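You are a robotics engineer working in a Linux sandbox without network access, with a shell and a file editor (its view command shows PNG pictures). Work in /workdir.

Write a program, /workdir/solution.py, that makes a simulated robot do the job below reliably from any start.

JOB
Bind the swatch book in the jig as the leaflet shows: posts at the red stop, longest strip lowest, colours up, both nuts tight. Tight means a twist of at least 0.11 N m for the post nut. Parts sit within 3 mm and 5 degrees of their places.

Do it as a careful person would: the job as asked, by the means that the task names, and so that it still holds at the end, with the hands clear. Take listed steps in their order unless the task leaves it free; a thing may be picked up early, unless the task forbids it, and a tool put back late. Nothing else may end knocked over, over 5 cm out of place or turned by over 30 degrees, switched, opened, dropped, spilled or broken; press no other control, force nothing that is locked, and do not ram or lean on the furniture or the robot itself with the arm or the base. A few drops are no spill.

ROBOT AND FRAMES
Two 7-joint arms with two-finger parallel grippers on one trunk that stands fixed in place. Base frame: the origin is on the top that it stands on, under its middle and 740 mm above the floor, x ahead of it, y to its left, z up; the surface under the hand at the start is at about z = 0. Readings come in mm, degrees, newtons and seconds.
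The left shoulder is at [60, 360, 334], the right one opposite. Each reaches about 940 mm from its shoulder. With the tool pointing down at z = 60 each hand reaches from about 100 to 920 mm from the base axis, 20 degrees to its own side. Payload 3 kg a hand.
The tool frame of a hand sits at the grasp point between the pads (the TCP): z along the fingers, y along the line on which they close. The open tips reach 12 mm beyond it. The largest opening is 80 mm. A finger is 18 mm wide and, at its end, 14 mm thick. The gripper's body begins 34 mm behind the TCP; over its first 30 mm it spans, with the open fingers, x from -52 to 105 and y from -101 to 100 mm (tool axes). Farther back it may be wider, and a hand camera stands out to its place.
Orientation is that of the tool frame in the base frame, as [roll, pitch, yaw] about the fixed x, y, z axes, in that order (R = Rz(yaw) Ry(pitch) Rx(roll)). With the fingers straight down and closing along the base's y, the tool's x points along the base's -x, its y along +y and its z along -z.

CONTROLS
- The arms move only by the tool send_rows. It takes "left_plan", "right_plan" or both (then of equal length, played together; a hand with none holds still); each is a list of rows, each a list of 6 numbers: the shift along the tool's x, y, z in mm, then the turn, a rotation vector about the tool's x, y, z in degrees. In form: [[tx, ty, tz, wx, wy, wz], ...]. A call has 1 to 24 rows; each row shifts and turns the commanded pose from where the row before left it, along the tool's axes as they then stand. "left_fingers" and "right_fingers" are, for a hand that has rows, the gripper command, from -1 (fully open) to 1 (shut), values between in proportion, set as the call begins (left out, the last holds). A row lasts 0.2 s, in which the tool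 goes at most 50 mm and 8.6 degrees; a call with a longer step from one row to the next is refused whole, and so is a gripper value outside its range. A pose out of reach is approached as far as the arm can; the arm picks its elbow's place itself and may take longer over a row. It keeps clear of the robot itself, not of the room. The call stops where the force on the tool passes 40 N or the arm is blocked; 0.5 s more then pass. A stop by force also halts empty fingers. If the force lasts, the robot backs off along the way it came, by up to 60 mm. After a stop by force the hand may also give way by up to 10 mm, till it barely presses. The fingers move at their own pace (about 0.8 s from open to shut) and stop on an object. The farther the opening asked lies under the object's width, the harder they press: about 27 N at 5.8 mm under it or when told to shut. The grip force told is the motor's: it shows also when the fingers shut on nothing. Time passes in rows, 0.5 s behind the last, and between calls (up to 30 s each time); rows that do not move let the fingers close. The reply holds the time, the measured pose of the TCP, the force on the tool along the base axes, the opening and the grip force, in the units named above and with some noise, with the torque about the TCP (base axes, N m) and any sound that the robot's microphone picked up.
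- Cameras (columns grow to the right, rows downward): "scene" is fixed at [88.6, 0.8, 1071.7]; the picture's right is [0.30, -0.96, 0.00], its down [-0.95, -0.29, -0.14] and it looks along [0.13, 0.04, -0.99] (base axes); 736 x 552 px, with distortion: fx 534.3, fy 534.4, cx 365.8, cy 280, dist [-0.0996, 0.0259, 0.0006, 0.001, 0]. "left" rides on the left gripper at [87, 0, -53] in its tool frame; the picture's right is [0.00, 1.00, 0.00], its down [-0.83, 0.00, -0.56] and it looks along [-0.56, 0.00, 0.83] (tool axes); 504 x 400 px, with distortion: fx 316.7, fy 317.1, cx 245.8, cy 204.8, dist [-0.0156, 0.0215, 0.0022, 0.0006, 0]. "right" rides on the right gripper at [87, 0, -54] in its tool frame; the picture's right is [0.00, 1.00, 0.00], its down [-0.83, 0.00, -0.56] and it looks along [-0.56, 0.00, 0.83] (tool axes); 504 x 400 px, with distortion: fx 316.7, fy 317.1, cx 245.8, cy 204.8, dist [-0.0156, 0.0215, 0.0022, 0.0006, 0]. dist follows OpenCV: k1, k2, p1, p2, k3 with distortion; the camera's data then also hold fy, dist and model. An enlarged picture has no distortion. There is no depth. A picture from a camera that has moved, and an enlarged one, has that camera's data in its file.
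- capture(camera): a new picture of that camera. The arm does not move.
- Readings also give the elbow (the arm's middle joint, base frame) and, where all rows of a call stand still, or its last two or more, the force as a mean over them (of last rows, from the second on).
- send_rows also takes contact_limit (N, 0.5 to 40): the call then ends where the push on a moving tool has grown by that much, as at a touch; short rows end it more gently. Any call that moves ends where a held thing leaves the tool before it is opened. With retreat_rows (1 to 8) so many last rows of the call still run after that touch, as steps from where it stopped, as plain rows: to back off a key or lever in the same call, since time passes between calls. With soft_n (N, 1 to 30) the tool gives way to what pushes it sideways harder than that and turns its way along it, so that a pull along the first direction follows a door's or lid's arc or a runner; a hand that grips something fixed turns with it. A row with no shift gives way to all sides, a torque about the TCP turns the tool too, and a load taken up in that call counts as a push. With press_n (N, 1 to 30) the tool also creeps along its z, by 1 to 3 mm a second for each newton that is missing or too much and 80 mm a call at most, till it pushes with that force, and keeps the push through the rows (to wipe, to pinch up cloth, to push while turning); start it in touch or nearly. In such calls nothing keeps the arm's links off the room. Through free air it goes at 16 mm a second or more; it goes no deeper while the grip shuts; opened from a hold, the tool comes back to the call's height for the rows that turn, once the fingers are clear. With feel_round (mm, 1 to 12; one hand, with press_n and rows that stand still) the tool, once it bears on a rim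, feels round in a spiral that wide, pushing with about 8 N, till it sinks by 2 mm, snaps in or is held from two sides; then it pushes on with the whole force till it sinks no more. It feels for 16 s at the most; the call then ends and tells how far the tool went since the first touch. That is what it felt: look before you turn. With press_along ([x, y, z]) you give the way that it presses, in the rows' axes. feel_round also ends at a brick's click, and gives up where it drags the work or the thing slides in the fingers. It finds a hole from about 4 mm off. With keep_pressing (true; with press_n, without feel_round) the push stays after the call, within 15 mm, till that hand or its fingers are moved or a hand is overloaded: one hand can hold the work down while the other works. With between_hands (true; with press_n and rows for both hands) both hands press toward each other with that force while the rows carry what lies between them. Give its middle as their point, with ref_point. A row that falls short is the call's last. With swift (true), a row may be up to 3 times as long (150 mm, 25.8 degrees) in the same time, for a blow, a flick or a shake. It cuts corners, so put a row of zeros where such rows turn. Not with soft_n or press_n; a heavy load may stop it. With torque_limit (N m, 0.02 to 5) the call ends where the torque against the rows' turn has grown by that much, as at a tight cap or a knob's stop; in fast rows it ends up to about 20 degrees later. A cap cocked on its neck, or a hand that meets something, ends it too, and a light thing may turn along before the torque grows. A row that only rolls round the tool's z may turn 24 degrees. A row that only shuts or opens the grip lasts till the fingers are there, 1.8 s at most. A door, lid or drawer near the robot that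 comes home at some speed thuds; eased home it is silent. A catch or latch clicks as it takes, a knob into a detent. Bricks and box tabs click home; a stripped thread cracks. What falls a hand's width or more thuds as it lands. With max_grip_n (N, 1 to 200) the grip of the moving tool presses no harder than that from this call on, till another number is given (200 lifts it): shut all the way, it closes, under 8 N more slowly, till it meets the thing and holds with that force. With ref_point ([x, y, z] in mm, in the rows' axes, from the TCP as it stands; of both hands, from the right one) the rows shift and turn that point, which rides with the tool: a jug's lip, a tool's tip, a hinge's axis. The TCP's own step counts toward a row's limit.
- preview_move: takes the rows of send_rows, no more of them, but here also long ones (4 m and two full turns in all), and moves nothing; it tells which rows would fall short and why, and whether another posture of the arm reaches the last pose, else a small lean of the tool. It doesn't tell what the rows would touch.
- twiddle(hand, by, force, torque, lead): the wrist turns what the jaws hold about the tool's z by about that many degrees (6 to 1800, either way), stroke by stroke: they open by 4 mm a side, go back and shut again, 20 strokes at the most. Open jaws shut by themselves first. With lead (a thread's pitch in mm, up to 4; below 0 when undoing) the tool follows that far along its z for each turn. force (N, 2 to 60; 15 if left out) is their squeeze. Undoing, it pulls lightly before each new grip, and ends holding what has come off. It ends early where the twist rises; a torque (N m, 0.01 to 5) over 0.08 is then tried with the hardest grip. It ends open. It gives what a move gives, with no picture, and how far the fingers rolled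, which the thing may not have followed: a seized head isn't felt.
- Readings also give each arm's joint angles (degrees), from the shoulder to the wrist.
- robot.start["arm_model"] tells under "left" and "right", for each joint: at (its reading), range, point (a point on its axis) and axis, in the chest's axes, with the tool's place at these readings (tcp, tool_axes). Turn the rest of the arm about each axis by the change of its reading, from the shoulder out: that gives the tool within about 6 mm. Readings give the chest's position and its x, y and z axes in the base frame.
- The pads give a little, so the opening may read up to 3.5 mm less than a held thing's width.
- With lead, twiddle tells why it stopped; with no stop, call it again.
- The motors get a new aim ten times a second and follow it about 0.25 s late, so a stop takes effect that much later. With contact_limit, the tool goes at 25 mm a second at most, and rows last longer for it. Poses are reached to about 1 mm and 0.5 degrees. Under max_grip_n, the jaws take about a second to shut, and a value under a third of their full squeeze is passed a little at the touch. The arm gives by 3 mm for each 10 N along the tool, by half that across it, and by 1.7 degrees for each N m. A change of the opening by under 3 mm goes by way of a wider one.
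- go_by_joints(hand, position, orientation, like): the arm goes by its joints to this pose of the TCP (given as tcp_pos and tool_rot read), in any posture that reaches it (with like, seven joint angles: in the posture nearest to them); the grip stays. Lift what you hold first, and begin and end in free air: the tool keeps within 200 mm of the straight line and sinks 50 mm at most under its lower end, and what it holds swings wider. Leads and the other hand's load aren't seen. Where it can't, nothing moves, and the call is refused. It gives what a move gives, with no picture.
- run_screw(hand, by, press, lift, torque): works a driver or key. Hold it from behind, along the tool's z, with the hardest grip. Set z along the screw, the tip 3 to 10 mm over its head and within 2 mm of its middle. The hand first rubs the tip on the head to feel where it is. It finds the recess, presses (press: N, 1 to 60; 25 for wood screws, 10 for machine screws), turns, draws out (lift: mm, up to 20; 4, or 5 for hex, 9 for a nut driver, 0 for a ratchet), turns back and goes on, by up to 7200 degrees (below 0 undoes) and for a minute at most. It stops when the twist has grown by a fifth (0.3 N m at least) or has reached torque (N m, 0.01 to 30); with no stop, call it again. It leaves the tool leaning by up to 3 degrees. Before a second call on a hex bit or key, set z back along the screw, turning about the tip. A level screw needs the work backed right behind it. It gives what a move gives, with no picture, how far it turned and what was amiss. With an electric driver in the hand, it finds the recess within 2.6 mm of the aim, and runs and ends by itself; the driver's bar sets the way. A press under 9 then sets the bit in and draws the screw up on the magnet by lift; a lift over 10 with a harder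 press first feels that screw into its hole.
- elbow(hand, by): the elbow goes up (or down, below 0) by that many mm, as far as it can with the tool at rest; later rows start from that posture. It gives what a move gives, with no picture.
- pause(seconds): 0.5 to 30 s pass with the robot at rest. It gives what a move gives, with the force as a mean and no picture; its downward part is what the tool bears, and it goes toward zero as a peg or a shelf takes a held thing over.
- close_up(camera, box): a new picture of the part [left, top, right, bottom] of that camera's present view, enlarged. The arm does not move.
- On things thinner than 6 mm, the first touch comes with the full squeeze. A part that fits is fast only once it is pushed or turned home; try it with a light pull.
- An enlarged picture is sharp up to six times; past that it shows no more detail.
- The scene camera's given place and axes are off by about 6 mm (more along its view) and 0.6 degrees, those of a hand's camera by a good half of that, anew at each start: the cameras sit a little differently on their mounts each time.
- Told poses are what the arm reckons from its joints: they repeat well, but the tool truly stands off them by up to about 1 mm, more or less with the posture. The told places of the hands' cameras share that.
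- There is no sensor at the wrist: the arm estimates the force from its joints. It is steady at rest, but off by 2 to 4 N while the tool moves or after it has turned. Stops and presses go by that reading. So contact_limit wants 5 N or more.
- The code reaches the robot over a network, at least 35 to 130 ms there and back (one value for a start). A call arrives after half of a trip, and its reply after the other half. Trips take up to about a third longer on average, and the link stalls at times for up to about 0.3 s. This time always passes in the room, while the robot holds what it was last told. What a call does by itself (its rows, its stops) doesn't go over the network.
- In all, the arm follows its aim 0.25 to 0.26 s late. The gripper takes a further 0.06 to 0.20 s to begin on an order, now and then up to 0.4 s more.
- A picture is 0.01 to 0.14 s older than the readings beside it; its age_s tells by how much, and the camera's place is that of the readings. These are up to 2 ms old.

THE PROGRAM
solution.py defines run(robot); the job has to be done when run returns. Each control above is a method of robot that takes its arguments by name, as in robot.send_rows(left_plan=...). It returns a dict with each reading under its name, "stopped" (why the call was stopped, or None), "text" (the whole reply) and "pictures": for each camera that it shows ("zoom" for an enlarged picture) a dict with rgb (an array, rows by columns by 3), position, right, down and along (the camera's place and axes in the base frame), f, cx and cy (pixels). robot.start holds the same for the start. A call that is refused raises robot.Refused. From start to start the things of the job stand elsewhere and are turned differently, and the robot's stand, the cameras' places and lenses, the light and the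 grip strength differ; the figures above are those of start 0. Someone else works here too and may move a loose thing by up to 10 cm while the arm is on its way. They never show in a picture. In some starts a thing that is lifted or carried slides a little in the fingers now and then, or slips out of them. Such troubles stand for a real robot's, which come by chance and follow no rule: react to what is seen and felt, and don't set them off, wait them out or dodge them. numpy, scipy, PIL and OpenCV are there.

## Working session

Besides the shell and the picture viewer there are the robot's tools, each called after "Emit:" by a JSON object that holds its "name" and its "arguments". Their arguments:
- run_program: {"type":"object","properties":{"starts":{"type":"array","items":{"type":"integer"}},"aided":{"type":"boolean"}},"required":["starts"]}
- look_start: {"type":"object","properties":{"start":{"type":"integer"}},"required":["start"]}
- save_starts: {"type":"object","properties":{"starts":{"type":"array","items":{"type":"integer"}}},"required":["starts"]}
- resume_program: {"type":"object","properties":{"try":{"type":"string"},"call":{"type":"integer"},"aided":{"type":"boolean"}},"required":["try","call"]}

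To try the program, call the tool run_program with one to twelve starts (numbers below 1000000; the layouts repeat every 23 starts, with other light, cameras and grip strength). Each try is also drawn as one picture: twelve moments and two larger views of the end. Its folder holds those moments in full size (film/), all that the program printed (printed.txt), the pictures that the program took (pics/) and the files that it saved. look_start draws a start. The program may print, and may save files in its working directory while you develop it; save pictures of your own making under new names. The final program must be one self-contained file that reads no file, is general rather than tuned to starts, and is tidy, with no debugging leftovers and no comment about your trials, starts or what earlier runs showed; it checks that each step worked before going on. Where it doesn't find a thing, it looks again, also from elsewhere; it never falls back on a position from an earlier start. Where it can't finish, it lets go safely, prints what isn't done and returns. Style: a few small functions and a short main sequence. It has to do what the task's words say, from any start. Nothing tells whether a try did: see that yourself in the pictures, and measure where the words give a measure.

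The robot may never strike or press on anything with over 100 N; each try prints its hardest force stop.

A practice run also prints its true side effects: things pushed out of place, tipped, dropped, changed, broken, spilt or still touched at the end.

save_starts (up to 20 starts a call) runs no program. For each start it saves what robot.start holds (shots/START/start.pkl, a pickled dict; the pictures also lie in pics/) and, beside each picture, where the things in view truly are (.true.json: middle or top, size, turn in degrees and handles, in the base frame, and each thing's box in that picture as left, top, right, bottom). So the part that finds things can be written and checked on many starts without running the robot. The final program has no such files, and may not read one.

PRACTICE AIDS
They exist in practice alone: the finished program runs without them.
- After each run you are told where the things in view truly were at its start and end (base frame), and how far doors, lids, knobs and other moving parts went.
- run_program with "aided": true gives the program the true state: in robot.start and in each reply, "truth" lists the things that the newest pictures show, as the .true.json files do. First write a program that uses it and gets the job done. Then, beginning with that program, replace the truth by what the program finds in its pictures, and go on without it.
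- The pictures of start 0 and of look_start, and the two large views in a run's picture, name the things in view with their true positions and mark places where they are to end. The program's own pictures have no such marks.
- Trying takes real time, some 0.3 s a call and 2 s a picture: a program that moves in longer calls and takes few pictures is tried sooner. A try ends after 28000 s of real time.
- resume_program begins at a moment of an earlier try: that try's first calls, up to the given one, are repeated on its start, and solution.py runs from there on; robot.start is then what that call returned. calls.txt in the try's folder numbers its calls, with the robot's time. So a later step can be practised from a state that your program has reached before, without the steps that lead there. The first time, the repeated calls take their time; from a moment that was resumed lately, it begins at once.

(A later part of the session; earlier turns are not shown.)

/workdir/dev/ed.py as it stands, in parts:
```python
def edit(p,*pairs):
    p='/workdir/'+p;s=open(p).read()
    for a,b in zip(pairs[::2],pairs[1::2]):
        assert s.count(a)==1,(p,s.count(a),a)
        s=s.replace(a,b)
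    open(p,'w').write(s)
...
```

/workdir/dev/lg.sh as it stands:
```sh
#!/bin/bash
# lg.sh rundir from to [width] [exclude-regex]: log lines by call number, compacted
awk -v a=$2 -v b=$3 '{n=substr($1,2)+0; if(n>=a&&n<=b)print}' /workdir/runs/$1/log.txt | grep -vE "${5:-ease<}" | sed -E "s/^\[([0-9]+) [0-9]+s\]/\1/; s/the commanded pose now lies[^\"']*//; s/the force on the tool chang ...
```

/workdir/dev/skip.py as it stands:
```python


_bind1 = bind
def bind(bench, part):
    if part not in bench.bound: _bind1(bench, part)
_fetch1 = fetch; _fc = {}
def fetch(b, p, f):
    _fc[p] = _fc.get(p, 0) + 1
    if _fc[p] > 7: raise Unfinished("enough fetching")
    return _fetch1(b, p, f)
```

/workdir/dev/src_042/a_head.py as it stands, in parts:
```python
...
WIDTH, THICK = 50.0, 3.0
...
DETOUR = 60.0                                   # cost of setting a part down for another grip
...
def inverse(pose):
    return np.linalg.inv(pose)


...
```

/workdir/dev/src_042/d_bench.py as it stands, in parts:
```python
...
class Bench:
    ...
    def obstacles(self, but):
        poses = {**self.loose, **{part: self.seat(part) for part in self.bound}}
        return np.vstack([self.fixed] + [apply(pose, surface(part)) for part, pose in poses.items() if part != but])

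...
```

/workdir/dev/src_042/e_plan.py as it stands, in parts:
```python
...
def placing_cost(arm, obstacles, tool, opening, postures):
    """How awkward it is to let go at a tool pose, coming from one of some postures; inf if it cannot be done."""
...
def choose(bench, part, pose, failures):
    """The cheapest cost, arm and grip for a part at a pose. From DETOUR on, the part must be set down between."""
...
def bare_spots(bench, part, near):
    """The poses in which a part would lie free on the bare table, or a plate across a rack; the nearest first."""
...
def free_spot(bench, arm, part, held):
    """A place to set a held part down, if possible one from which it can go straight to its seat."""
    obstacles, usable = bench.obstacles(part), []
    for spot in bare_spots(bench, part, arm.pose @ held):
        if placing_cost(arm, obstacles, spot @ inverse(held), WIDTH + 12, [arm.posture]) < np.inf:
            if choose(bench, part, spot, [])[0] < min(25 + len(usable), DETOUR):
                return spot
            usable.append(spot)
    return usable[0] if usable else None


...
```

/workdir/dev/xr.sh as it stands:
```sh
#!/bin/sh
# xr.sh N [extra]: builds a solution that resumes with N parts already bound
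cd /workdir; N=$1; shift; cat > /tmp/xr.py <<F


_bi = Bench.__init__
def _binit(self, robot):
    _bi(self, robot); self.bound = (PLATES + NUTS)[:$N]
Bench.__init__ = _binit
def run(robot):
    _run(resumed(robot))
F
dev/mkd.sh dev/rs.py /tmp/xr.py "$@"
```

```bash
cd /workdir && dev/lg.sh 042_start32 0 130 220 | head -120
```

```text
0 ===== purple strip
1 glide<travel l [361.3 639.5 440.0] [179.6 -27.1 -179.9] w 79.9 q [-58 -14 21 116 -12 98 -38] 
2 FIT calibrate view 2 [3.84 0.73 -1.62 0.14 0.25] q 0.88 moved [-3.37 6.74 -1.69 -0.24 0.06 0.14]
3 glide<travel l [359.1 330.4 440.1] [-180.0 -27.1 180.0] w 79.9 q [-45 -38 37 128 14 110 -17] 
5 glide<travel l [239.8 671.1 299.0] [-179.8 -0.2 -120.0] w 79.9 q [-76 -33 16 154 10 58 -8] 
6 glide<travel r [349.2 -49.6 425.2] [179.9 -24.1 174.0] w 80.1 q [36 -14 3 119 17 93 42] 
7 glide<travel r [360.3 19.3 438.0] [-179.9 -27.0 -179.9] w 80.1 q [38 -2 6 104 18 98 42] 
8 FIT calibrate view 8 [-1.08 -1.52 -0.5 0.01 0.03] q 0.84 moved [-8.29 4.48 -0.56 0.03 0.02 0.01]
9 glide<travel r [359.3 -288.8 440.9] [-179.9 -27.0 -180.0] w 80.1 q [26 -28 -13 128 1 106 16] 
10 FIT find_jig view 2 [219.76 348.66 0.05 89.85 0. ] q 0.65 moved [-1.34 0.24 0.05 0. 0. -0.15]
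10 FIT find_jig view 4 [219.67 347.75 0.03 89.89 0.01] q 0.61 moved [0.25 0.33 0.03 0. 0.01 -0.11]
10 FIT find_jig view 8 [222.21 328.9 0.02 89.48 0. ] q 0.44 moved [-1.1 0.29 0.02 0. -0. -0.52]
10 FIT find_jig view 10 [123.64 -302.47 -0. 0.35 0. ] q 0.27 moved [1.14 0.03 -0. -0. 0. 0.35]
11 glide<travel r [238.6 -670.9 299.2] [179.8 -0.3 119.9] w 80.1 q [-15 -43 -43 153 -31 65 25] 
12 glide<travel l [275.6 349.7 139.7] [179.8 -27.0 -179.9] w 79.9 q [-36 -25 45 170 21 59 -14] 
13 FIT find_jig view 13 [220.07 349.59 0.05 89.8 0.01] q 0.70 moved [-0.41 -0.07 0.05 -0.01 -0. -0.2 ]
13 FIT find_part purple strip view 8 [182.05 -59.18 9.71 -168.38 13.9 ] q 0.99 moved [-0.79 -1.55 0.71 -5.15 -21.07 177.92]
13 FIT find_part purple strip view 10 [183.09 -57.24 8.93 -168.08 9.29] q 0.99 moved [-1.81 0.65 -0.07 -3.52 -14.12 179.15]
13 FIT find_part blue strip view 2 [180.54 734.93 7.99 -177.41 6.7 ] q 1.00 moved [-1.96 0.14 -1.01 -10.15 1.9 176.36]
13 FIT find_part blue strip view 2 [162.7 733.48 8.55 4.08 2.19] q 0.56 moved [2.79 0.69 -0.45 -1.91 -1.08 -1.9 ]
13 FIT find_part teal strip view 2 [219.61 573.1 11.1 179.79 0.69] q 1.00 moved [-0.39 0.6 2.1 0.99 0.45 179.79]
13 FIT find_part teal strip view 4 [219.43 574.79 10.01 -179.72 1.11] q 0.99 moved [-0.57 -0.21 1.01 -1.09 -1.35 -179.72]
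13 FIT find_part green strip view 2 [215.49 642.51 10.35 177.4 1.31] q 0.99 moved [0.49 0.01 1.35 1.73 -1.07 177.39]
13 FIT find_part green strip view 4 [215.42 645.01 9.57 178.44 2.82] q 0.98 moved [0.42 0.01 0.57 2.22 3.79 178.36]
13 FIT find_part yellow strip view 4 [214.89 127.16 11.68 177.78 1.57] q 1.00 moved [-0.11 -0.34 2.68 1.71 -1.75 177.78]
13 FIT find_part yellow strip view 8 [216.84 131.57 10.56 178.32 1.58] q 1.00 moved [-0.66 -0.93 1.56 1.55 1.92 178.29]
13 FIT find_part yellow strip view 10 [304.31 -163.42 9.44 -179.87 22.47] q 0.56 moved [4.31 1.58 0.44 -0.56 -35.05 -176.5 ]
13 FIT find_part orange strip view 4 [218.53 45.56 11.38 179.5 1. ] q 1.00 moved [-1.47 0.56 2.38 1.29 -0.87 179.49]
13 FIT find_part orange strip view 4 [191.99 45.07 10.48 -0.82 1.46] q 0.86 moved [-5.51 0.07 1.48 0.03 1.46 -0.82]
13 FIT find_part orange strip view 4 [244.04 44.21 8.9 0.35 0.66] q 0.58 moved [1.54 -0.79 -0.1 -0.29 -0.6 0.35]
13 FIT find_part orange strip view 8 [220.24 50.03 10.11 179.84 0.5 ] q 1.00 moved [0.24 0.03 1.11 0.72 0.32 179.84]
13 FIT find_part orange strip view 8 [193.98 50.15 10.72 -0.16 1.47] q 0.86 moved [-3.52 0.15 1.72 -1.04 1.05 -0.17]
13 FIT find_part orange strip view 10 [221.17 52.01 10.16 -179.88 0.67] q 1.00 moved [1.17 -0.49 1.16 -0.49 -0.93 -179.88]
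13 FIT find_part orange strip view 10 [195.04 52.35 9.77 0.19 0.78] q 0.86 moved [-2.46 -0.15 0.77 -0.55 0.55 0.18]
13 FIT find_part red strip view 2 [219.49 497.41 11.51 179.5 0.99] q 1.00 moved [-0.51 -0.09 2.51 1.3 -0.84 179.5 ]
13 FIT find_part red strip view 4 [219.37 499.52 10.66 -179.62 2.79] q 1.00 moved [-0.63 -0.48 1.66 -2.28 -3.74 -179.6 ]
13 FIT find_part front cover view 8 [88.07 239.72 9.6 -173.16 3.82] q 1.00 moved [-3.87 3.09 0.6 -0.2 5.83 174.75]
13 FIT find_part front cover view 10 [540.44 -659.28 9.85 -89.41 1.97] q 0.70 moved [-1.82 -0.25 0.85 0.27 2.99 174.57]
13 FIT find_part front cover view 10 [217.8 -383.85 7.12 -90.28 11.52] q 0.57 moved [-1.35 -2.8 -1.88 -0.49 18.03 178.85]
13 FIT fit_part view 4 [329.39 128.26 -0.04 0. 0.01] q 1.00 moved [-0.61 3.26 -0.04 -0.01 0. 0. ]
13 FIT fit_part view 4 [443.3 114.74 -0.05 -0. 0.01] q 0.98 moved [-1.7 2.24 -0.05 -0. -0.01 -0. ]
13 FIT fit_part view 4 [607.98 462.43 11.55 148.71 90. ] q 0.53 moved [7.98 -7.57 11.55 -109.6 30.7 109.6 ]
13 FIT fit_part view 4 [179.97 144.13 11.6 -176.44 90. ] q 0.62 moved [17.47 -3.37 11.6 125.47 3.9 -125.47]
13 FIT fit_part view 4 [178.24 113.54 11.54 173.96 90. ] q 0.60 moved [18.24 1.04 11.54 -124.17 6.55 124.17]
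13 FIT fit_part view 8 [447.35 116.13 -0.08 -0. 0.01] q 1.00 moved [-0.15 -1.37 -0.08 0.01 -0.01 -0. ]
13 FIT fit_part view 8 [506.72 -362.41 11.58 89.43 90. ] q 0.57 moved [-3.28 -12.41 11.58 -68.86 69.55 68.86]
13 FIT fit_part view 8 [390.21 -157.36 11.57 -5.29 90. ] q 0.55 moved [-17.29 2.64 11.57 4.16 89.93 -4.16]
13 FIT fit_part view 8 [166.02 133.05 11.57 82.05 90. ] q 0.60 moved [1.02 -16.95 11.57 -63.39 72.86 63.39]
13 FIT fit_part view 10 [446.28 114.63 -0.1 -0. 0. ] q 0.93 moved [-1.22 -5.37 -0.1 0. -0. -0. ]
13 FIT fit_part view 10 [254.72 116.95 11.65 7.01 90. ] q 0.74 moved [-15.28 4.45 11.65 -5.5 89.88 5.5 ]
13 FIT fit_part view 10 [332.1 128.21 0.06 0. 0. ] q 1.00 moved [-0.4 5.71 0.06 -0. -0. 0. ]
13 FIT fit_part view 10 [204.82 111.3 11.62 4.72 90. ] q 0.57 moved [-12.68 1.3 11.62 -3.71 89.94 3.71]
13 FIT fit_part view 10 [156.68 -658.99 -0.03 -0. 0. ] q 0.65 moved [-0.82 -1.49 -0.03 -0. 0. -0. ]
13 FIT fit_part view 4 [329.39 128.26 -0.04 0. 0.01] q 1.00 moved [-0.61 3.26 -0.04 -0.01 0. 0. ]
13 FIT fit_part view 4 [443.3 114.74 -0.05 -0. 0.01] q 0.98 moved [-1.7 2.24 -0.05 -0. -0.01 -0. ]
13 FIT fit_part view 4 [607.98 462.43 11.55 148.71 90. ] q 0.53 moved [7.98 -7.57 11.55 -109.6 30.7 109.6 ]
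13 FIT fit_part view 4 [179.97 144.13 11.6 -176.44 90. ] q 0.62 moved [17.47 -3.37 11.6 125.47 3.9 -125.47]
13 FIT fit_part view 4 [178.24 113.54 11.54 173.96 90. ] q 0.60 moved [18.24 1.04 11.54 -124.17 6.55 124.17]
13 FIT fit_part view 8 [447.35 116.13 -0.08 -0. 0.01] q 1.00 moved [-0.15 -1.37 -0.08 0.01 -0.01 -0. ]
13 FIT fit_part view 8 [506.72 -362.41 11.58 89.43 90. ] q 0.57 moved [-3.28 -12.41 11.58 -68.86 69.55 68.86]
13 FIT fit_part view 8 [390.21 -157.36 11.57 -5.29 90. ] q 0.55 moved [-17.29 2.64 11.57 4.16 89.93 -4.16]
13 FIT fit_part view 8 [166.02 133.05 11.57 82.05 90. ] q 0.60 moved [1.02 -16.95 11.57 -63.39 72.86 63.39]
13 FIT fit_part view 10 [446.28 114.63 -0.1 -0. 0. ] q 0.93 moved [-1.22 -5.37 -0.1 0. -0. -0. ]
13 FIT fit_part view 10 [254.72 116.95 11.65 7.01 90. ] q 0.74 moved [-15.28 4.45 11.65 -5.5 89.88 5.5 ]
13 FIT fit_part view 10 [332.1 128.21 0.06 0. 0. ] q 1.00 moved [-0.4 5.71 0.06 -0. -0. 0. ]
13 FIT fit_part view 10 [204.82 111.3 11.62 4.72 90. ] q 0.57 moved [-12.68 1.3 11.62 -3.71 89.94 3.71]
13 FIT fit_part view 10 [156.68 -658.99 -0.03 -0. 0. ] q 0.65 moved [-0.82 -1.49 -0.03 -0. 0. -0. ]
13 >> choose purple strip -> (65.2 left0 (66.5 0 0 7 50.0 0.2))
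14 glide<travel l [165.8 -64.6 90.3] [-166.5 -2.9 10.7] w 79.9 q [15 29 59 138 -39 49 -64] 
15 glide<travel l [165.9 -63.9 90.8] [-166.7 -2.9 10.9] w 79.9 q [15 28 59 138 -39 48 -63] 
16 FIT sight purple strip view 16 [181.16 -58.76 12.49 -168.37 14.43] q 0.98 moved [0.83 -0.42 -0.75 -0.65 -0.52 -0.02]
16 >> choose purple strip -> (63.0 left0 (66.5 0 0 7 50.0 0.2))
17 pick<fetch l [165.3 -69.8 48.4] [-165.7 -3.0 10.9] w 55.9 q [22 35 51 134 -45 47 -59] 
18 FIT sight purple strip view 18 [181.39 -58.89 12.7 -168.29 14.29] q 0.99 moved [-0.2 0.18 0.01 0.15 0.07 0.08]
23 pick<fetch l [165.3 -63.3 22.4] [-166.1 -2.5 11.0] w 56.1 q [24 38 47 134 -49 44 -57] {cl8} 
24 fingers<pick l [165.0 -63.4 22.0] [-165.9 -2.9 11.0] w 49.3 q [25 38 47 134 -49 45 -57] 
25 pick<fetch l [165.5 -62.3 50.8] [-165.9 -3.0 11.0] w 49.3 q [21 34 51 136 -45 46 -60] 
26 FIT in_hand purple strip view 26 [182.11 -56.7 41.59 -168.85 15.43] q 0.96 moved [-0.4 -1. -0.28 -1.15 -0.05 -0.62]
26 >> pick left0 purple strip -> [16.87 0.2 10.37 0.64 178.9 ]
26 >> free_spot left0 purple strip -> [213.74 -30.39 15. 179.8 0. ]
27 glide<travel l [197.3 -30.7 33.3] [178.8 -0.1 0.3] w 49.3 q [14 30 44 146 -65 22 -63] 
28 set_down<deliver l [197.1 -30.3 25.7] [178.9 0.0 0.4] w 49.3 q [16 32 43 145 -67 22 -61] {cl8} 
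29 fingers<let_go l [197.0 -30.4 25.7] [178.9 0.0 0.3] w 58.3 q [16 32 43 145 -67 22 -61] 
30 lift<let_go l [196.5 -30.3 90.4] [178.8 0.0 0.3] w 58.3 q [0 21 62 151 -47 25 -76] 
30 >> set_down left0 purple strip -> None
31 lift<deliver l [196.6 -30.3 90.3] [178.9 0.0 0.3] w 80.1 q [0 21 62 151 -47 25 -76] 
32 FIT sight purple strip view 32 [213.77 -30.48 14.62 179.75 0.33] q 1.00 moved [-0.03 0.08 -0.38 -0.33 -0.03 -0.05]
32 >> choose purple strip -> (63.1 left0 (82.5 0 0 7 50.0 1.4))
33 lift<glide l [196.6 -30.3 90.3] [178.9 0.0 0.3] w 80.1 q [0 21 62 151 -47 25 -76] 
34 swing<straighten l [196.9 -30.1 90.0] [178.9 0.1 0.3] w 80.1 q [20 12 45 153 -26 19 -91] 
35 swing<straighten l [196.5 -30.4 90.3] [178.9 -0.2 0.2] w 80.1 q [49 8 20 154 -9 17 -103] 
36 swing<straighten l [196.3 -30.2 90.2] [178.9 0.0 0.3] w 80.1 q [68 8 3 154 0 17 -109] 
37 glide<travel l [214.1 -30.4 90.6] [-179.7 0.1 -0.2] w 80.1 q [66 9 2 152 -1 20 -111] 
38 FIT sight purple strip view 38 [213.93 -30.07 14.68 179.88 0.18] q 1.00 moved [-0.16 -0.41 0.06 0.15 0.05 0.13]
38 >> choose purple strip -> (63.0 left0 (82.5 0 0 7 50.0 1.4))
39 pick<fetch l [214.0 -30.5 47.0] [-179.7 0.1 -0.2] w 56.1 q [66 17 2 151 -3 13 -110] 
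40 FIT sight purple strip view 40 [213.85 -30.47 14.64 179.89 0.06] q 0.94 moved [0.08 0.4 -0.04 0.24 -0.05 0. ]
45 pick<fetch l [214.1 -30.2 19.0] [179.9 0.1 -0.2] w 56.1 q [66 22 2 150 -4 8 -109] {cl8} 
46 fingers<pick l [214.1 -30.2 18.9] [179.8 0.1 -0.2] w 49.1 q [66 22 2 150 -4 8 -109] 
47 pick<fetch l [213.9 -29.6 48.5] [179.9 0.1 -0.2] w 49.1 q [65 17 3 151 -3 12 -109] 
48 FIT in_hand purple strip view 48 [213.64 -29.6 43.87 179.85 0.32] q 0.99 moved [0.01 -0.26 -0.38 -0.28 0.03 -0.03]
48 >> pick left0 purple strip -> [-0.25 -0. 4.63 -0.05 179.56]
48 >> free_spot left0 purple strip -> [213.74 -30.39 15. 179.8 0. ]
49 glide<travel l [214.2 -30.9 33.6] [179.4 0.0 -0.2] w 49.1 q [66 20 2 151 -2 9 -110] 
50 set_down<deliver l [214.0 -30.6 24.9] [179.4 0.0 -0.3] w 49.1 q [66 21 2 150 -2 8 -110] {cl8} 
51 fingers<let_go l [214.0 -30.8 25.0] [179.9 0.1 -0.3] w 58.1 q [67 21 1 150 -2 9 -110] 
52 lift<let_go l [214.3 -29.5 89.6] [179.9 0.1 -0.2] w 58.1 q [64 9 4 153 -1 19 -111] 
52 >> set_down left0 purple strip -> None
53 lift<deliver l [214.1 -29.8 90.7] [179.9 0.1 -0.2] w 80.1 q [64 9 4 153 -1 19 -111] 
54 FIT sight purple strip view 54 [213.86 -31.13 14.75 179.7 0.25] q 1.00 moved [-0.13 0.74 -0.25 -0.24 0.03 -0.1 ]
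54 >> choose purple strip -> (65.4 left0 (42.5 0 0 7 50.0 2.6))
55 glide<travel l [174.0 -31.4 89.8] [179.9 0.1 -0.3] w 80.1 q [67 8 6 155 -2 18 -105] 
56 FIT sight purple strip view 56 [214.18 -30.95 14.59 179.58 0.1 ] q 1.00 moved [-0.31 -0.19 -0.16 0.32 -0.09 -0.12]
56 >> choose purple strip -> (65.3 left0 (42.5 0 0 7 50.0 2.6))
57 pick<fetch l [174.5 -30.0 47.4] [179.9 0.1 -0.2] w 56.1 q [70 16 3 153 -3 11 -104] 
58 FIT sight purple strip view 58 [214.58 -30.96 14.55 179.73 0.17] q 1.00 moved [-0.4 0.01 -0.03 -0.24 -0.01 0.14]
63 pick<fetch l [174.6 -30.3 19.3] [-179.6 0.1 -0.3] w 56.1 q [71 21 2 152 -5 8 -103] {cl8} 
64 fingers<pick l [174.4 -29.9 19.5] [-180.0 0.1 -0.3] w 49.3 q [71 21 2 152 -5 7 -103] 
65 pick<fetch l [174.8 -30.2 49.7] [-180.0 0.1 -0.3] w 49.3 q [69 15 4 153 -4 11 -104] 
66 FIT in_hand purple strip view 66 [214.56 -30.69 44.82 179.13 0.3 ] q 1.00 moved [0.42 -0.57 0.06 0.2 0.36 -0.6 ]
```

```bash
cd /workdir && python - <<'E'
import sys;sys.path.insert(0,'dev')
from ed import *
edit('src/e_plan.py','''    obstacles, usable = bench.obstacles(part), []
    for spot in bare_spots(bench, part, arm.pose @ held):
        if placing_cost(arm, obstacles, spot @ inverse(held), WIDTH + 12, [arm.posture]) < np.inf:
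            if choose(bench, part, spot, [])[0] < min(25 + len(usable), DETOUR):
                return spot
            usable.append(spot)
    return usable[0] if usable else None
''','''    obstacles, best = bench.obstacles(part), (np.inf, None)
    usable = (spot for spot in bare_spots(bench, part, arm.pose @ held)
              if placing_cost(arm, obstacles, spot @ inverse(held), WIDTH + 12, [arm.posture]) < np.inf)
    for count, spot in enumerate(usable):
        best = min(best, (choose(bench, part, spot, [])[0], spot), key=lambda option: option[0])
        if best[0] < min(25 + count, DETOUR):
            break
    return best[1]
''')
E
dev/xr.sh 1 dev/skip.py
```

```text
(no output)
```

Emit:
{"name": "resume_program", "arguments": {"try": "035_start32", "call": 58}}

```text
start 32: the program ran to its end; ended at 1472 s after 790 calls; force stops 0; side effects: none; picture: runs/043_start32/film.png
truly, at the start (base frame, mm): back cover middle [353.0, 261.0, 28.0], turned -60.0 degrees; colour strip middle [182.0, -58.0, 12.0], turned 11.0 degrees; colour strip middle [181.0, 735.0, 12.0], turned 3.0 degrees; colour strip middle [220.0, 575.0, 14.0], turned 0.0 degrees; colour strip middle [216.0, 644.0, 14.0], turned -2.0 degrees; colour strip middle [216.0, 131.0, 14.0], turned -2.0 degrees; colour strip middle [220.0, 50.0, 14.0], turned 0.0 degrees; colour strip middle [220.0, 500.0, 14.0], turned 0.0 degrees; post nut middle [330.0, 130.0, 12.0], turned 137.0 degrees; post nut middle [444.0, 116.0, 12.0], turned 131.0 degrees; green ink can middle [585.0, 20.0, 46.0], turned -87.0 degrees; orange ink can middle [595.0, -115.0, 46.0], turned -80.0 degrees; leaflet middle [562.0, 361.0, 133.0], turned -90.0 degrees; keeper bar middle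 [285.0, -160.0, 15.0], turned 0.0 degrees; thumb nut middle [350.0, -240.0, 13.0], turned 180.0 degrees
truly, at the end (base frame, mm): back cover middle [219.0, 351.0, 35.0], turned -90.0 degrees; colour strip middle [219.0, 356.0, 21.0], turned -90.0 degrees; colour strip middle [219.0, 362.0, 24.0], turned -90.0 degrees; colour strip middle [219.0, 367.0, 27.0], turned -90.0 degrees; colour strip middle [219.0, 372.0, 30.0], turned -90.0 degrees; colour strip middle [220.0, 378.0, 33.0], turned -90.0 degrees; colour strip middle [219.0, 384.0, 36.0], turned -90.0 degrees; colour strip middle [220.0, 390.0, 39.0], turned -90.0 degrees; front cover middle [214.0, 159.0, 14.0], turned 0.0 degrees; post nut middle [330.0, 130.0, 12.0], turned 137.0 degrees; post nut middle [444.0, 116.0, 12.0], turned 131.0 degrees; rubber wheel middle [353.0, -641.0, 22.0], turned -90.0 degrees; brush wheel middle [353.0, -561.0, 22.0], turned -90.0 degrees; leaflet middle [554.0, -440.0, 133.0], turned -90.0 degrees
Stopped at: front cover (enough fetching). Not done: front cover, first nut, second nut, tightening the nuts.
```

```bash
cd /workdir; grep -n "=====" runs/043_start32/log.txt; N=$(grep "===== front" runs/043_start32/log.txt | awk '{print $1}'); dev/lg.sh 043_start32 $N 800 200 'find_part|fit_part|find_jig' | head -150
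```

```text
1:[0 0s] ===== purple strip
129:[58 269s] ===== blue strip
308:[211 471s] ===== teal strip
455:[332 663s] ===== green strip
554:[413 779s] ===== yellow strip
629:[473 877s] ===== orange strip
744:[556 1012s] ===== red strip
907:[665 1255s] ===== front cover
```

View /workdir/runs/043_start32/film.png

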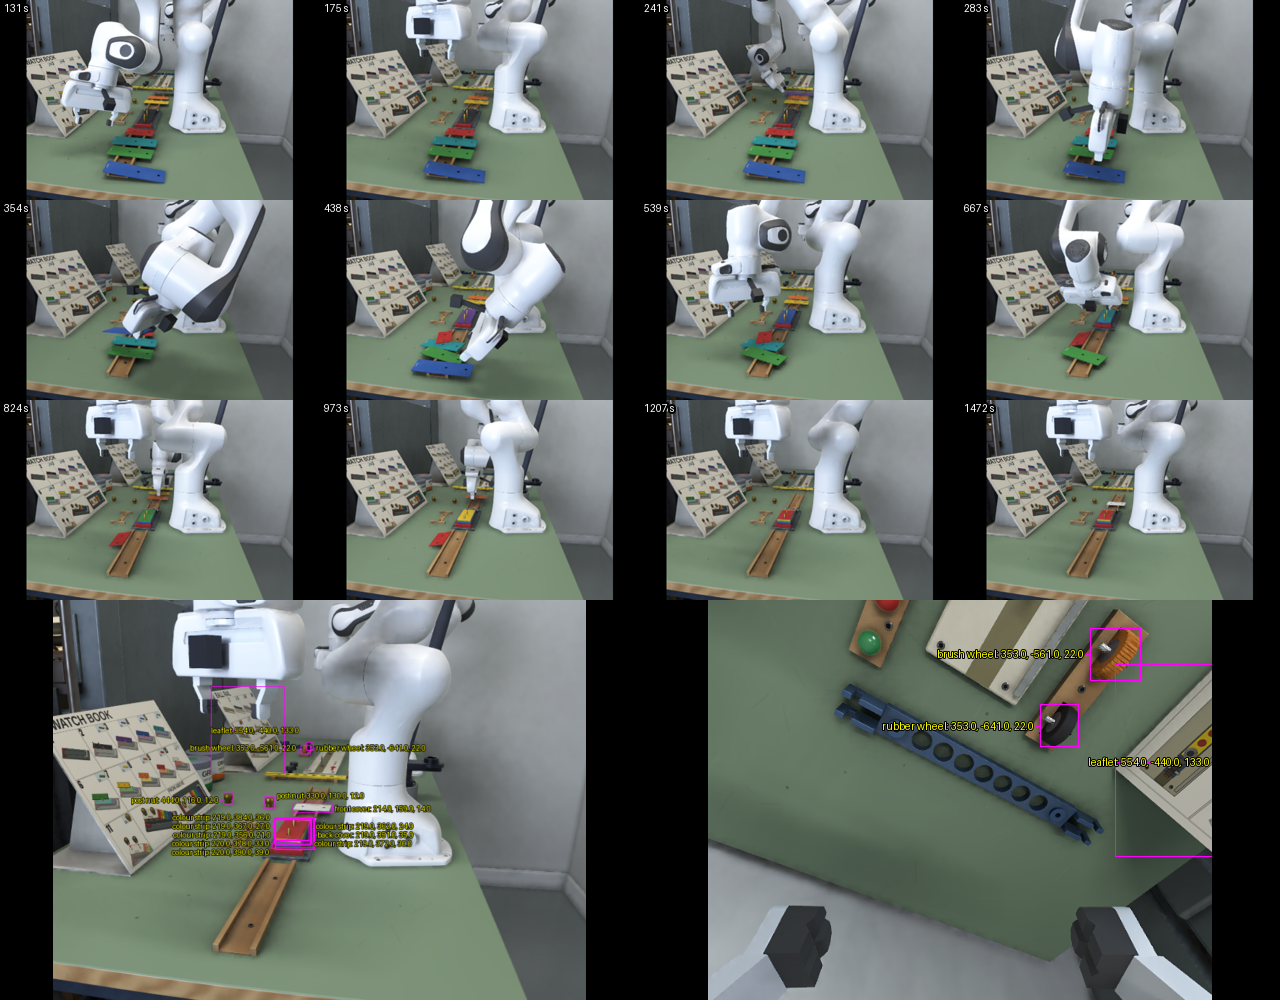

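```bash
cd /workdir && dev/lg.sh 043_start32 665 800 170 'find_part|fit_part|find_jig' | head -170
```

```text
665 FIT sight red strip view 665 [218.45 389.75 40.21 89.88 0.51] q 0.83 moved [-1.67 1.82 -3.82 4.05 0.34 0.28]
665 >> make_room red strip -> True
665 >> bind red strip -> None
665 ===== front cover
665 >> choose front cover -> (inf None None)
666 glide<travel l [175.7 190.2 89.9] [179.6 9.9 -83.0] w 79.4 q [106 17 -52 154 -160 -26 -48] 
667 FIT sight front cover view 667 [83.87 242.32 3.45 -174.25 0.37] q 0.90 moved [4.13 -4.27 -5.52 -4.04 0.15 -1.1 ]
667 >> choose front cover -> (inf None None)
667 >> clearing front cover -> (92.8 front cover [56.35 -56.78 0. -0. 0. ])
668 glide<travel l [101.5 209.9 33.4] [-179.5 9.9 -39.3] w 39.6 q [76 18 -27 168 -124 -11 -46] 
669 slide<make_room l [102.3 209.2 16.5] [179.9 9.9 -39.4] w 39.6 q [53 20 -8 167 -122 -4 -52] {cl6} ["stopped in row 11 (left hand): LIMIT; "] STOP
670 slide<make_room l [144.4 166.8 15.9] [-179.9 10.0 -39.1] w 39.6 q [79 27 -30 156 -124 -18 -45] {'press_n': 7} 
671 slide<make_room l [159.6 151.5 16.1] [-179.9 10.0 -39.2] w 39.6 q [82 29 -32 152 -126 -21 -42] {'press_n': 7} 
672 lift<slide l [160.7 151.3 87.6] [-179.9 10.0 -39.2] w 39.6 q [103 20 -51 152 -144 -31 -21] 
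672 >> slide front cover -> None
672 >> make_room front cover -> True
672 >> choose front cover -> (72.0 left-1 (76.0 0 0 7 50.0 3.3))
673 glide<travel l [171.3 187.6 89.8] [179.7 0.0 5.6] w 79.4 q [122 10 -77 163 -145 -18 17] 
674 FIT sight front cover view 674 [139.85 185.89 2.57 -173.84 0.27] q 1.00 moved [-1.33 1.71 -0.89 -0.23 -0.56 0.41]
674 >> choose front cover -> (70.9 left-1 (76.0 0 0 7 50.0 3.3))
675 pick<fetch l [172.0 190.2 38.9] [-179.8 0.0 6.1] w 55.4 q [57 13 -17 164 -133 -5 -1] 
676 FIT sight front cover view 676 [139.72 185.99 2.62 -173.84 0.28] q 0.93 moved [0.11 -0.11 -0.6 -0.05 0.05 -0. ]
677 ease<pick l [172.1 188.6 30.2] [-179.9 0.1 6.1] w 55.4 q [48 15 -9 163 -134 -3 0] 
678 ease<pick l [171.0 189.3 26.9] [-179.4 0.1 6.1] w 55.4 q [49 16 -9 163 -134 -3 0] 
679 ease<pick l [172.2 189.4 23.8] [-179.9 0.1 6.1] w 55.4 q [44 17 -4 162 -136 -2 2] 
680 ease<pick l [171.2 189.4 22.9] [-179.9 0.1 6.1] w 55.4 q [43 17 -3 162 -136 -1 2] 
681 pick<fetch l [171.7 189.5 12.3] [-179.5 0.1 6.6] w 55.4 q [40 20 0 161 -137 0 4] {cl8} 
682 fingers<pick l [172.1 189.3 12.3] [-179.6 0.3 6.7] w 49.1 q [40 20 0 161 -137 0 4] 
683 pick<fetch l [172.5 189.2 41.1] [-179.4 0.3 6.6] w 49.1 q [63 13 -24 164 -130 -7 -3] 
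684 FIT in_hand front cover view 684 [140.03 185.84 32. -173.94 0.41] q 1.00 moved [0.09 0.13 -0.01 0.04 0.1 0. ]
684 >> pick left-1 front cover -> [-32.59 -0.3 9.28 0.53 179.67]
684 >> free_spot left-1 front cover -> [214.3 159.45 15. 179.78 0. ]
685 glide<travel l [246.8 159.8 33.5] [180.0 0.2 0.3] w 49.1 q [66 22 -32 152 -128 -15 -15] 
686 set_down<deliver l [246.0 159.2 24.6] [180.0 0.3 0.4] w 49.1 q [61 23 -27 152 -126 -13 -17] {cl8} 
687 fingers<let_go l [246.1 159.1 24.6] [-179.5 0.3 0.4] w 58.1 q [64 24 -29 151 -126 -14 -16] 
688 lift<let_go l [246.1 159.1 90.0] [-179.5 0.3 0.4] w 58.1 q [89 17 -51 149 -146 -24 8] 
688 >> set_down left-1 front cover -> None
689 lift<deliver l [246.1 159.1 90.0] [-179.5 0.3 0.4] w 80.1 q [89 17 -51 149 -146 -24 8] 
690 FIT sight front cover view 690 [213.74 159.72 14.97 179.95 0.23] q 1.00 moved [0.56 -0.26 -0.03 -0.2 0.13 0.17]
690 >> choose front cover -> (36.9 left-1 (11 0 40 6 50.0 18))
691 glide<travel l [187.9 160.1 88.7] [-180.0 -34.1 -0.2] w 80.1 q [165 40 -80 161 -151 -10 60] ['SHORT: row 8 (row 8: joint 1 5 at its end (1 is at the shoulder); short 
692 lift<glide l [188.0 160.7 89.6] [-179.9 -34.0 -0.2] w 80.1 q [165 40 -79 161 -154 -10 63] 
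693 swing<straighten l [188.2 160.6 89.5] [-179.9 -34.0 -0.3] w 80.1 q [165 39 -78 161 -155 -10 64] 
694 swing<straighten l [188.2 160.6 89.5] [-179.9 -34.0 -0.3] w 80.1 q [165 39 -78 161 -155 -10 64] 
695 swing<straighten l [188.2 160.6 89.5] [-179.9 -34.0 -0.3] w 80.1 q [165 39 -78 161 -155 -10 64] 
696 glide<travel l [188.2 160.6 89.5] [-179.9 -34.0 -0.3] w 80.1 q [165 39 -78 161 -155 -10 64] ['SHORT: row 3 (row 3: joint 1 5 at its end (1 is at the shoulder); short 
697 lift<glide l [188.2 160.7 89.5] [-179.9 -34.0 -0.3] w 80.1 q [165 39 -78 161 -155 -10 64] 
698 swing<straighten l [188.2 160.6 89.5] [-179.9 -34.0 -0.3] w 80.1 q [165 39 -78 161 -155 -10 64] 
699 swing<straighten l [188.2 160.6 89.5] [-179.9 -34.0 -0.3] w 80.1 q [165 39 -78 161 -155 -10 64] 
700 swing<straighten l [188.2 160.6 89.5] [-179.9 -34.0 -0.3] w 80.1 q [165 39 -78 161 -155 -10 64] 
701 glide<travel l [188.2 160.6 89.5] [-179.9 -34.0 -0.3] w 80.1 q [165 39 -78 161 -155 -10 64] ['SHORT: row 3 (row 3: joint 1 5 at its end (1 is at the shoulder); short 
701 >> choose front cover -> (48.8 left-1 (11 0 40 6 50.0 18))
702 glide<travel l [188.2 160.7 89.5] [-179.9 -34.0 -0.3] w 80.1 q [165 39 -78 161 -155 -10 64] ['SHORT: row 3 (row 3: joint 1 5 at its end (1 is at the shoulder); short 
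703 lift<glide l [188.2 160.6 89.5] [-179.9 -34.0 -0.3] w 80.1 q [165 39 -78 161 -155 -10 64] 
704 swing<straighten l [188.2 160.6 89.5] [-179.9 -34.0 -0.2] w 80.1 q [165 39 -78 161 -155 -10 64] 
705 swing<straighten l [188.2 160.7 89.5] [-179.9 -34.0 -0.3] w 80.1 q [165 39 -78 161 -155 -10 64] 
706 swing<straighten l [188.2 160.6 89.5] [-179.9 -34.0 -0.3] w 80.1 q [165 39 -78 161 -155 -10 64] 
707 glide<travel l [188.2 160.6 89.5] [-179.9 -34.0 -0.2] w 80.1 q [165 39 -78 161 -155 -10 64] ['SHORT: row 3 (row 3: joint 1 5 at its end (1 is at the shoulder); short 
708 lift<glide l [188.2 160.6 89.5] [-179.9 -34.0 -0.2] w 80.1 q [165 39 -78 161 -155 -10 64] 
709 swing<straighten l [188.2 160.7 89.5] [-179.9 -34.0 -0.3] w 80.1 q [165 39 -78 161 -155 -10 64] 
710 swing<straighten l [188.2 160.6 89.5] [-179.9 -34.0 -0.3] w 80.1 q [165 39 -78 161 -155 -10 64] 
711 swing<straighten l [188.2 160.6 89.5] [-179.9 -34.0 -0.3] w 80.1 q [165 39 -78 161 -155 -10 64] 
712 glide<travel l [188.2 160.6 89.5] [-179.9 -34.0 -0.3] w 80.1 q [165 39 -78 161 -155 -10 64] ['SHORT: row 3 (row 3: joint 1 5 at its end (1 is at the shoulder); short 
712 >> choose front cover -> (66.8 left-1 (44.0 180 0 7 50.0 0.1))
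713 glide<change_posture l [221.7 169.3 125.8] [179.8 0.0 28.7] w 80.1 q [125 14 -85 154 -149 -28 41] 
714 swing<change_posture l [269.2 29.5 122.1] [161.7 -4.8 29.8] w 80.1 q [86 2 -41 160 -73 -2 -32] 
715 swing<change_posture l [285.7 90.7 135.3] [179.9 0.1 26.9] w 80.1 q [50 -9 0 165 0 24 -103] 
716 glide<change_posture l [286.6 91.1 134.6] [179.8 0.1 143.0] w 80.1 q [35 -9 17 165 6 24 9] 
717 swing<change_posture l [345.5 95.3 122.8] [-174.3 18.3 142.2] w 80.1 q [19 2 37 160 76 -1 -60] 
718 swing<change_posture l [219.9 167.4 126.1] [179.8 0.1 141.3] w 80.1 q [-26 16 87 155 144 -29 -126] 
719 glide<travel l [214.4 159.1 90.2] [179.8 -0.3 179.9] w 80.1 q [3 16 59 154 143 -22 -84] 
720 FIT sight front cover view 720 [214.01 159.31 15.12 -179.97 0.39] q 1.00 moved [-0.27 0.41 0.16 0.49 -0.39 0.08]
720 >> choose front cover -> (65.2 left1 (44.0 180 0 7 50.0 0.1))
721 pick<fetch l [214.1 160.1 47.8] [-179.6 -0.2 -179.9] w 56.1 q [25 18 40 156 127 -14 -64] 
722 FIT sight front cover view 722 [214.35 159.5 14.44 -179.9 0.2 ] q 0.98 moved [-0.34 -0.2 -0.69 -0.11 0.18 0.07]
723 ease<pick l [214.3 158.9 37.2] [-179.6 -0.1 180.0] w 56.1 q [34 19 33 157 123 -12 -59] 
724 ease<pick l [214.1 159.9 34.4] [179.8 -0.1 179.9] w 56.1 q [35 20 32 157 122 -12 -58] 
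725 ease<pick l [214.1 159.3 32.4] [-179.6 -0.1 -179.5] w 56.1 q [38 19 29 157 122 -10 -56] 
726 ease<pick l [214.9 160.3 30.4] [-179.6 -0.1 179.9] w 56.1 q [40 19 27 157 121 -10 -56] 
727 pick<fetch l [214.6 158.8 19.5] [179.9 0.2 180.0] w 56.1 q [51 20 17 157 121 -7 -54] {cl8} 
728 fingers<pick l [214.4 158.8 19.7] [179.9 0.2 180.0] w 49.1 q [51 20 17 157 121 -7 -54] 
729 pick<fetch l [213.8 159.3 49.6] [179.9 0.2 180.0] w 49.1 q [25 19 42 157 126 -16 -62] 
730 FIT in_hand front cover view 730 [213.51 159.43 44.61 179.99 0.54] q 0.96 moved [0.24 0.57 0.28 0.34 0.23 -0.11]
730 >> pick left1 front cover -> [0.31 0.12 4.98 -179.99 179.38]
730 >> free_spot left1 front cover -> [214.3 159.45 15. 179.78 0. ]
731 glide<travel l [214.8 159.8 33.5] [179.3 0.2 179.9] w 49.1 q [35 20 33 158 117 -13 -52] 
732 set_down<deliver l [214.6 158.6 24.8] [179.3 0.2 179.9] w 49.1 q [44 20 25 158 115 -10 -48] {cl8} 
733 fingers<let_go l [214.9 158.6 25.2] [179.3 -0.2 179.9] w 58.1 q [40 21 28 158 115 -11 -48] 
734 lift<let_go l [214.5 158.9 89.8] [179.4 -0.1 179.8] w 58.1 q [1 17 63 154 138 -24 -78] 
734 >> set_down left1 front cover -> None
735 lift<deliver l [214.5 158.9 89.7] [179.4 -0.2 179.8] w 80.1 q [1 17 63 154 138 -24 -78] 
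736 FIT sight front cover view 736 [213.76 157.96 14.86 179.78 0.18] q 1.00 moved [0.53 1.49 -0.14 -0.04 -0.17 -0. ]
736 >> choose front cover -> (73.9 right0 (68.0 180 0 3 50.0 6.5))
737 glide<change_posture l [222.0 551.0 125.7] [180.0 0.2 -118.8] w 80.1 q [-123 12 82 154 152 -27 -135] 
738 swing<change_posture l [266.9 695.1 126.4] [-174.9 19.2 -117.8] w 80.1 q [-86 2 41 159 77 -2 -61] 
739 swing<change_posture l [286.1 629.4 134.4] [-179.9 0.0 -117.0] w 80.1 q [-51 -9 1 165 1 24 13] 
740 glide<travel l [240.1 671.4 300.0] [180.0 0.0 -120.1] w 80.1 q [-54 -32 -6 154 -3 57 3] 
741 glide<travel r [237.0 -68.9 147.8] [-179.9 0.1 163.5] w 80.1 q [62 -14 -3 167 -2 27 77] 
742 glide<travel r [237.3 158.3 90.9] [179.9 -0.3 179.9] w 80.1 q [69 23 2 128 -1 29 72] 
743 FIT sight front cover view 743 [214.47 158.64 14.84 179.69 0.15] q 1.00 moved [-0.71 -0.68 -0.01 0.14 0.28 -0.09]
743 >> choose front cover -> (71.2 right0 (68.0 180 0 3 50.0 6.5))
744 pick<fetch r [238.2 158.8 52.0] [-179.8 0.2 179.4] w 56.1 q [70 29 1 126 -2 25 73] 
745 FIT sight front cover view 745 [213.82 159.03 15.02 179.71 0.24] q 1.00 moved [0.65 -0.38 0.18 0.02 0.1 0.02]
746 ease<pick r [238.0 158.2 42.1] [-179.8 0.1 179.9] w 56.1 q [70 30 1 126 -2 24 72] 
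747 ease<pick r [238.1 159.3 38.5] [-179.8 0.1 179.9] w 56.1 q [70 30 1 126 -2 24 73] 
748 ease<pick r [237.4 159.6 37.6] [-179.9 0.6 179.4] w 56.1 q [71 31 0 126 -2 23 74] 
749 ease<pick r [237.5 158.1 34.7] [-179.8 0.0 -180.0] w 56.1 q [70 31 1 126 -2 23 72] 
750 pick<fetch r [237.3 158.5 24.6] [179.7 -0.1 179.5] w 56.1 q [70 32 1 126 -2 22 73] {cl8} 
751 fingers<pick r [237.5 158.6 24.7] [179.7 0.1 179.5] w 49.3 q [70 32 1 126 -2 22 73] 
752 pick<fetch r [237.1 158.4 54.8] [179.6 0.3 179.5] w 49.3 q [70 28 1 127 -2 25 73] 
753 FIT in_hand front cover view 753 [213.76 158.8 44.81 179.83 0.75] q 0.93 moved [-0.3 0.04 -0.23 0.05 0.34 0.12]
753 >> pick right0 front cover -> [23.39 0.13 9.87 179.67 179.35]
753 >> free_spot right0 front cover -> [214.3 159.45 15. 179.78 0. ]
754 glide<travel r [238.2 159.0 32.3] [179.7 -0.7 179.5] w 49.3 q [69 31 2 126 -1 23 72] 
755 set_down<deliver r [237.4 159.4 25.6] [179.7 -0.2 179.5] w 49.3 q [70 32 1 126 -1 22 72] {cl8} 
756 fingers<let_go r [237.3 159.4 25.6] [179.7 -0.2 179.5] w 58.3 q [70 32 1 126 -1 22 72] 
757 lift<let_go r [237.7 158.9 90.2] [179.7 -0.2 179.5] w 58.3 q [69 23 2 128 -1 29 72] 
757 >> set_down right0 front cover -> None
758 lift<deliver r [237.7 158.9 90.1] [179.7 -0.2 179.5] w 80.1 q [69 23 2 128 -1 29 72] 
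759 FIT sight front cover view 759 [214.32 159.7 14.93 179.73 0.2 ] q 0.98 moved [-0.02 -0.24 -0.07 -0.14 0.14 -0.05]
759 >> choose front cover -> (76.7 left0 (28.0 180 0 3 50.0 5.5))
760 glide<travel r [340.1 -527.2 247.2] [179.7 -0.1 134.7] w 80.1 q [7 -42 -41 163 -32 56 39] 
761 glide<travel r [240.0 -671.6 299.0] [-180.0 -0.2 120.1] w 80.1 q [-8 -47 -49 152 -36 68 30] 
762 glide<change_posture l [286.1 630.0 135.1] [-180.0 0.0 -116.9] w 80.1 q [-49 -9 -1 165 0 24 13] 
763 swing<change_posture l [270.4 692.1 123.0] [-174.7 18.5 -117.9] w 80.1 q [-90 2 45 160 73 -2 -58] 
764 swing<change_posture l [222.1 550.9 125.7] [179.9 0.4 -118.9] w 80.1 q [-126 15 87 155 146 -28 -127] 
765 glide<travel l [199.8 160.2 93.0] [-179.9 -0.2 179.9] w 80.1 q [-6 18 74 158 134 -24 -70] 
766 swing<straighten l [199.7 159.5 93.4] [-179.9 -0.2 179.8] w 80.1 q [2 14 63 155 146 -22 -84] 
767 swing<straighten l [199.9 160.6 93.5] [179.8 -0.2 179.9] w 80.1 q [16 11 45 154 158 -20 -98] 
768 FIT sight front cover view 768 [214.08 159.49 14.9 179.87 0.3 ] q 1.00 moved [0.24 0.21 -0.03 0.33 -0.37 0.14]
768 >> choose front cover -> (74.7 left1 (28.0 180 0 3 50.0 5.5))
769 pick<fetch l [198.3 159.0 50.9] [-179.7 -0.4 179.9] w 56.1 q [35 17 31 155 143 -13 -79] 
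770 FIT sight front cover view 770 [213.97 159.48 14.47 179.84 0.18] q 0.98 moved [0.1 0.01 -0.44 -0.18 0.05 -0.03]
771 ease<pick l [198.6 159.0 42.4] [-179.7 -0.2 -180.0] w 56.1 q [40 18 26 155 140 -12 -75] 
772 ease<pick l [197.5 160.2 38.6] [179.9 0.0 179.6] w 56.1 q [44 18 23 155 139 -11 -74] 
773 ease<pick l [198.0 159.4 36.6] [179.9 0.0 179.6] w 56.1 q [45 18 22 155 139 -11 -73] 
774 ease<pick l [197.9 159.4 33.8] [179.9 -0.5 -179.9] w 56.1 q [44 19 23 155 139 -10 -73] 
775 pick<fetch l [197.8 159.4 24.5] [-179.7 0.0 -179.9] w 56.1 q [53 20 15 155 138 -7 -70] {cl8} 
776 fingers<pick l [197.6 159.5 24.4] [-179.8 0.0 180.0] w 49.1 q [53 20 15 155 138 -8 -70] 
777 pick<fetch l [198.1 159.3 54.4] [-179.8 0.0 -179.9] w 49.1 q [34 16 33 155 142 -14 -77] 
778 FIT in_hand front cover view 778 [214.66 159.24 44.84 179.88 0.07] q 0.95 moved [-0.18 0.06 0.38 0.04 0.23 -0.06]
778 >> pick left1 front cover -> [-16.55 -0.05 9.56 -179.78 179.84]
778 >> free_spot left1 front cover -> [214.3 159.45 15. 179.78 0. ]
779 glide<travel l [197.5 159.4 32.6] [-179.8 0.0 180.0] w 48.8 q [47 18 22 156 132 -9 -65] 
780 set_down<deliver l [198.0 159.6 24.5] [-179.8 0.0 180.0] w 48.8 q [53 20 17 156 132 -7 -63] {cl8} 
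781 fingers<let_go l [198.0 159.7 24.7] [-179.8 0.0 180.0] w 57.9 q [53 20 17 156 132 -7 -63] 
782 lift<let_go l [197.6 159.0 90.1] [-179.8 0.0 180.0] w 57.9 q [9 12 56 155 149 -20 -87] 
782 >> set_down left1 front cover -> None
783 lift<deliver l [197.6 159.0 90.1] [-179.8 0.0 180.0] w 79.9 q [9 12 56 155 149 -20 -87] 
784 FIT sight front cover view 784 [213.46 159.11 14.87 179.91 0.25] q 1.00 moved [0.83 0.35 -0.13 0.14 -0.2 0.13]
785 glide<change_posture l [224.0 551.4 125.9] [179.8 0.3 -118.9] w 79.9 q [-121 11 80 153 154 -27 -137] 
786 swing<change_posture l [267.3 698.2 130.1] [-175.4 20.0 -118.1] w 79.9 q [-86 1 41 159 78 -2 -62] 
787 swing<change_posture l [286.1 629.2 134.8] [179.8 -0.2 -116.9] w 79.9 q [-51 -9 1 165 0 24 13] 
788 glide<travel l [238.7 672.1 299.8] [-179.7 0.3 -120.1] w 79.9 q [-54 -32 -6 155 -3 57 2] 
```

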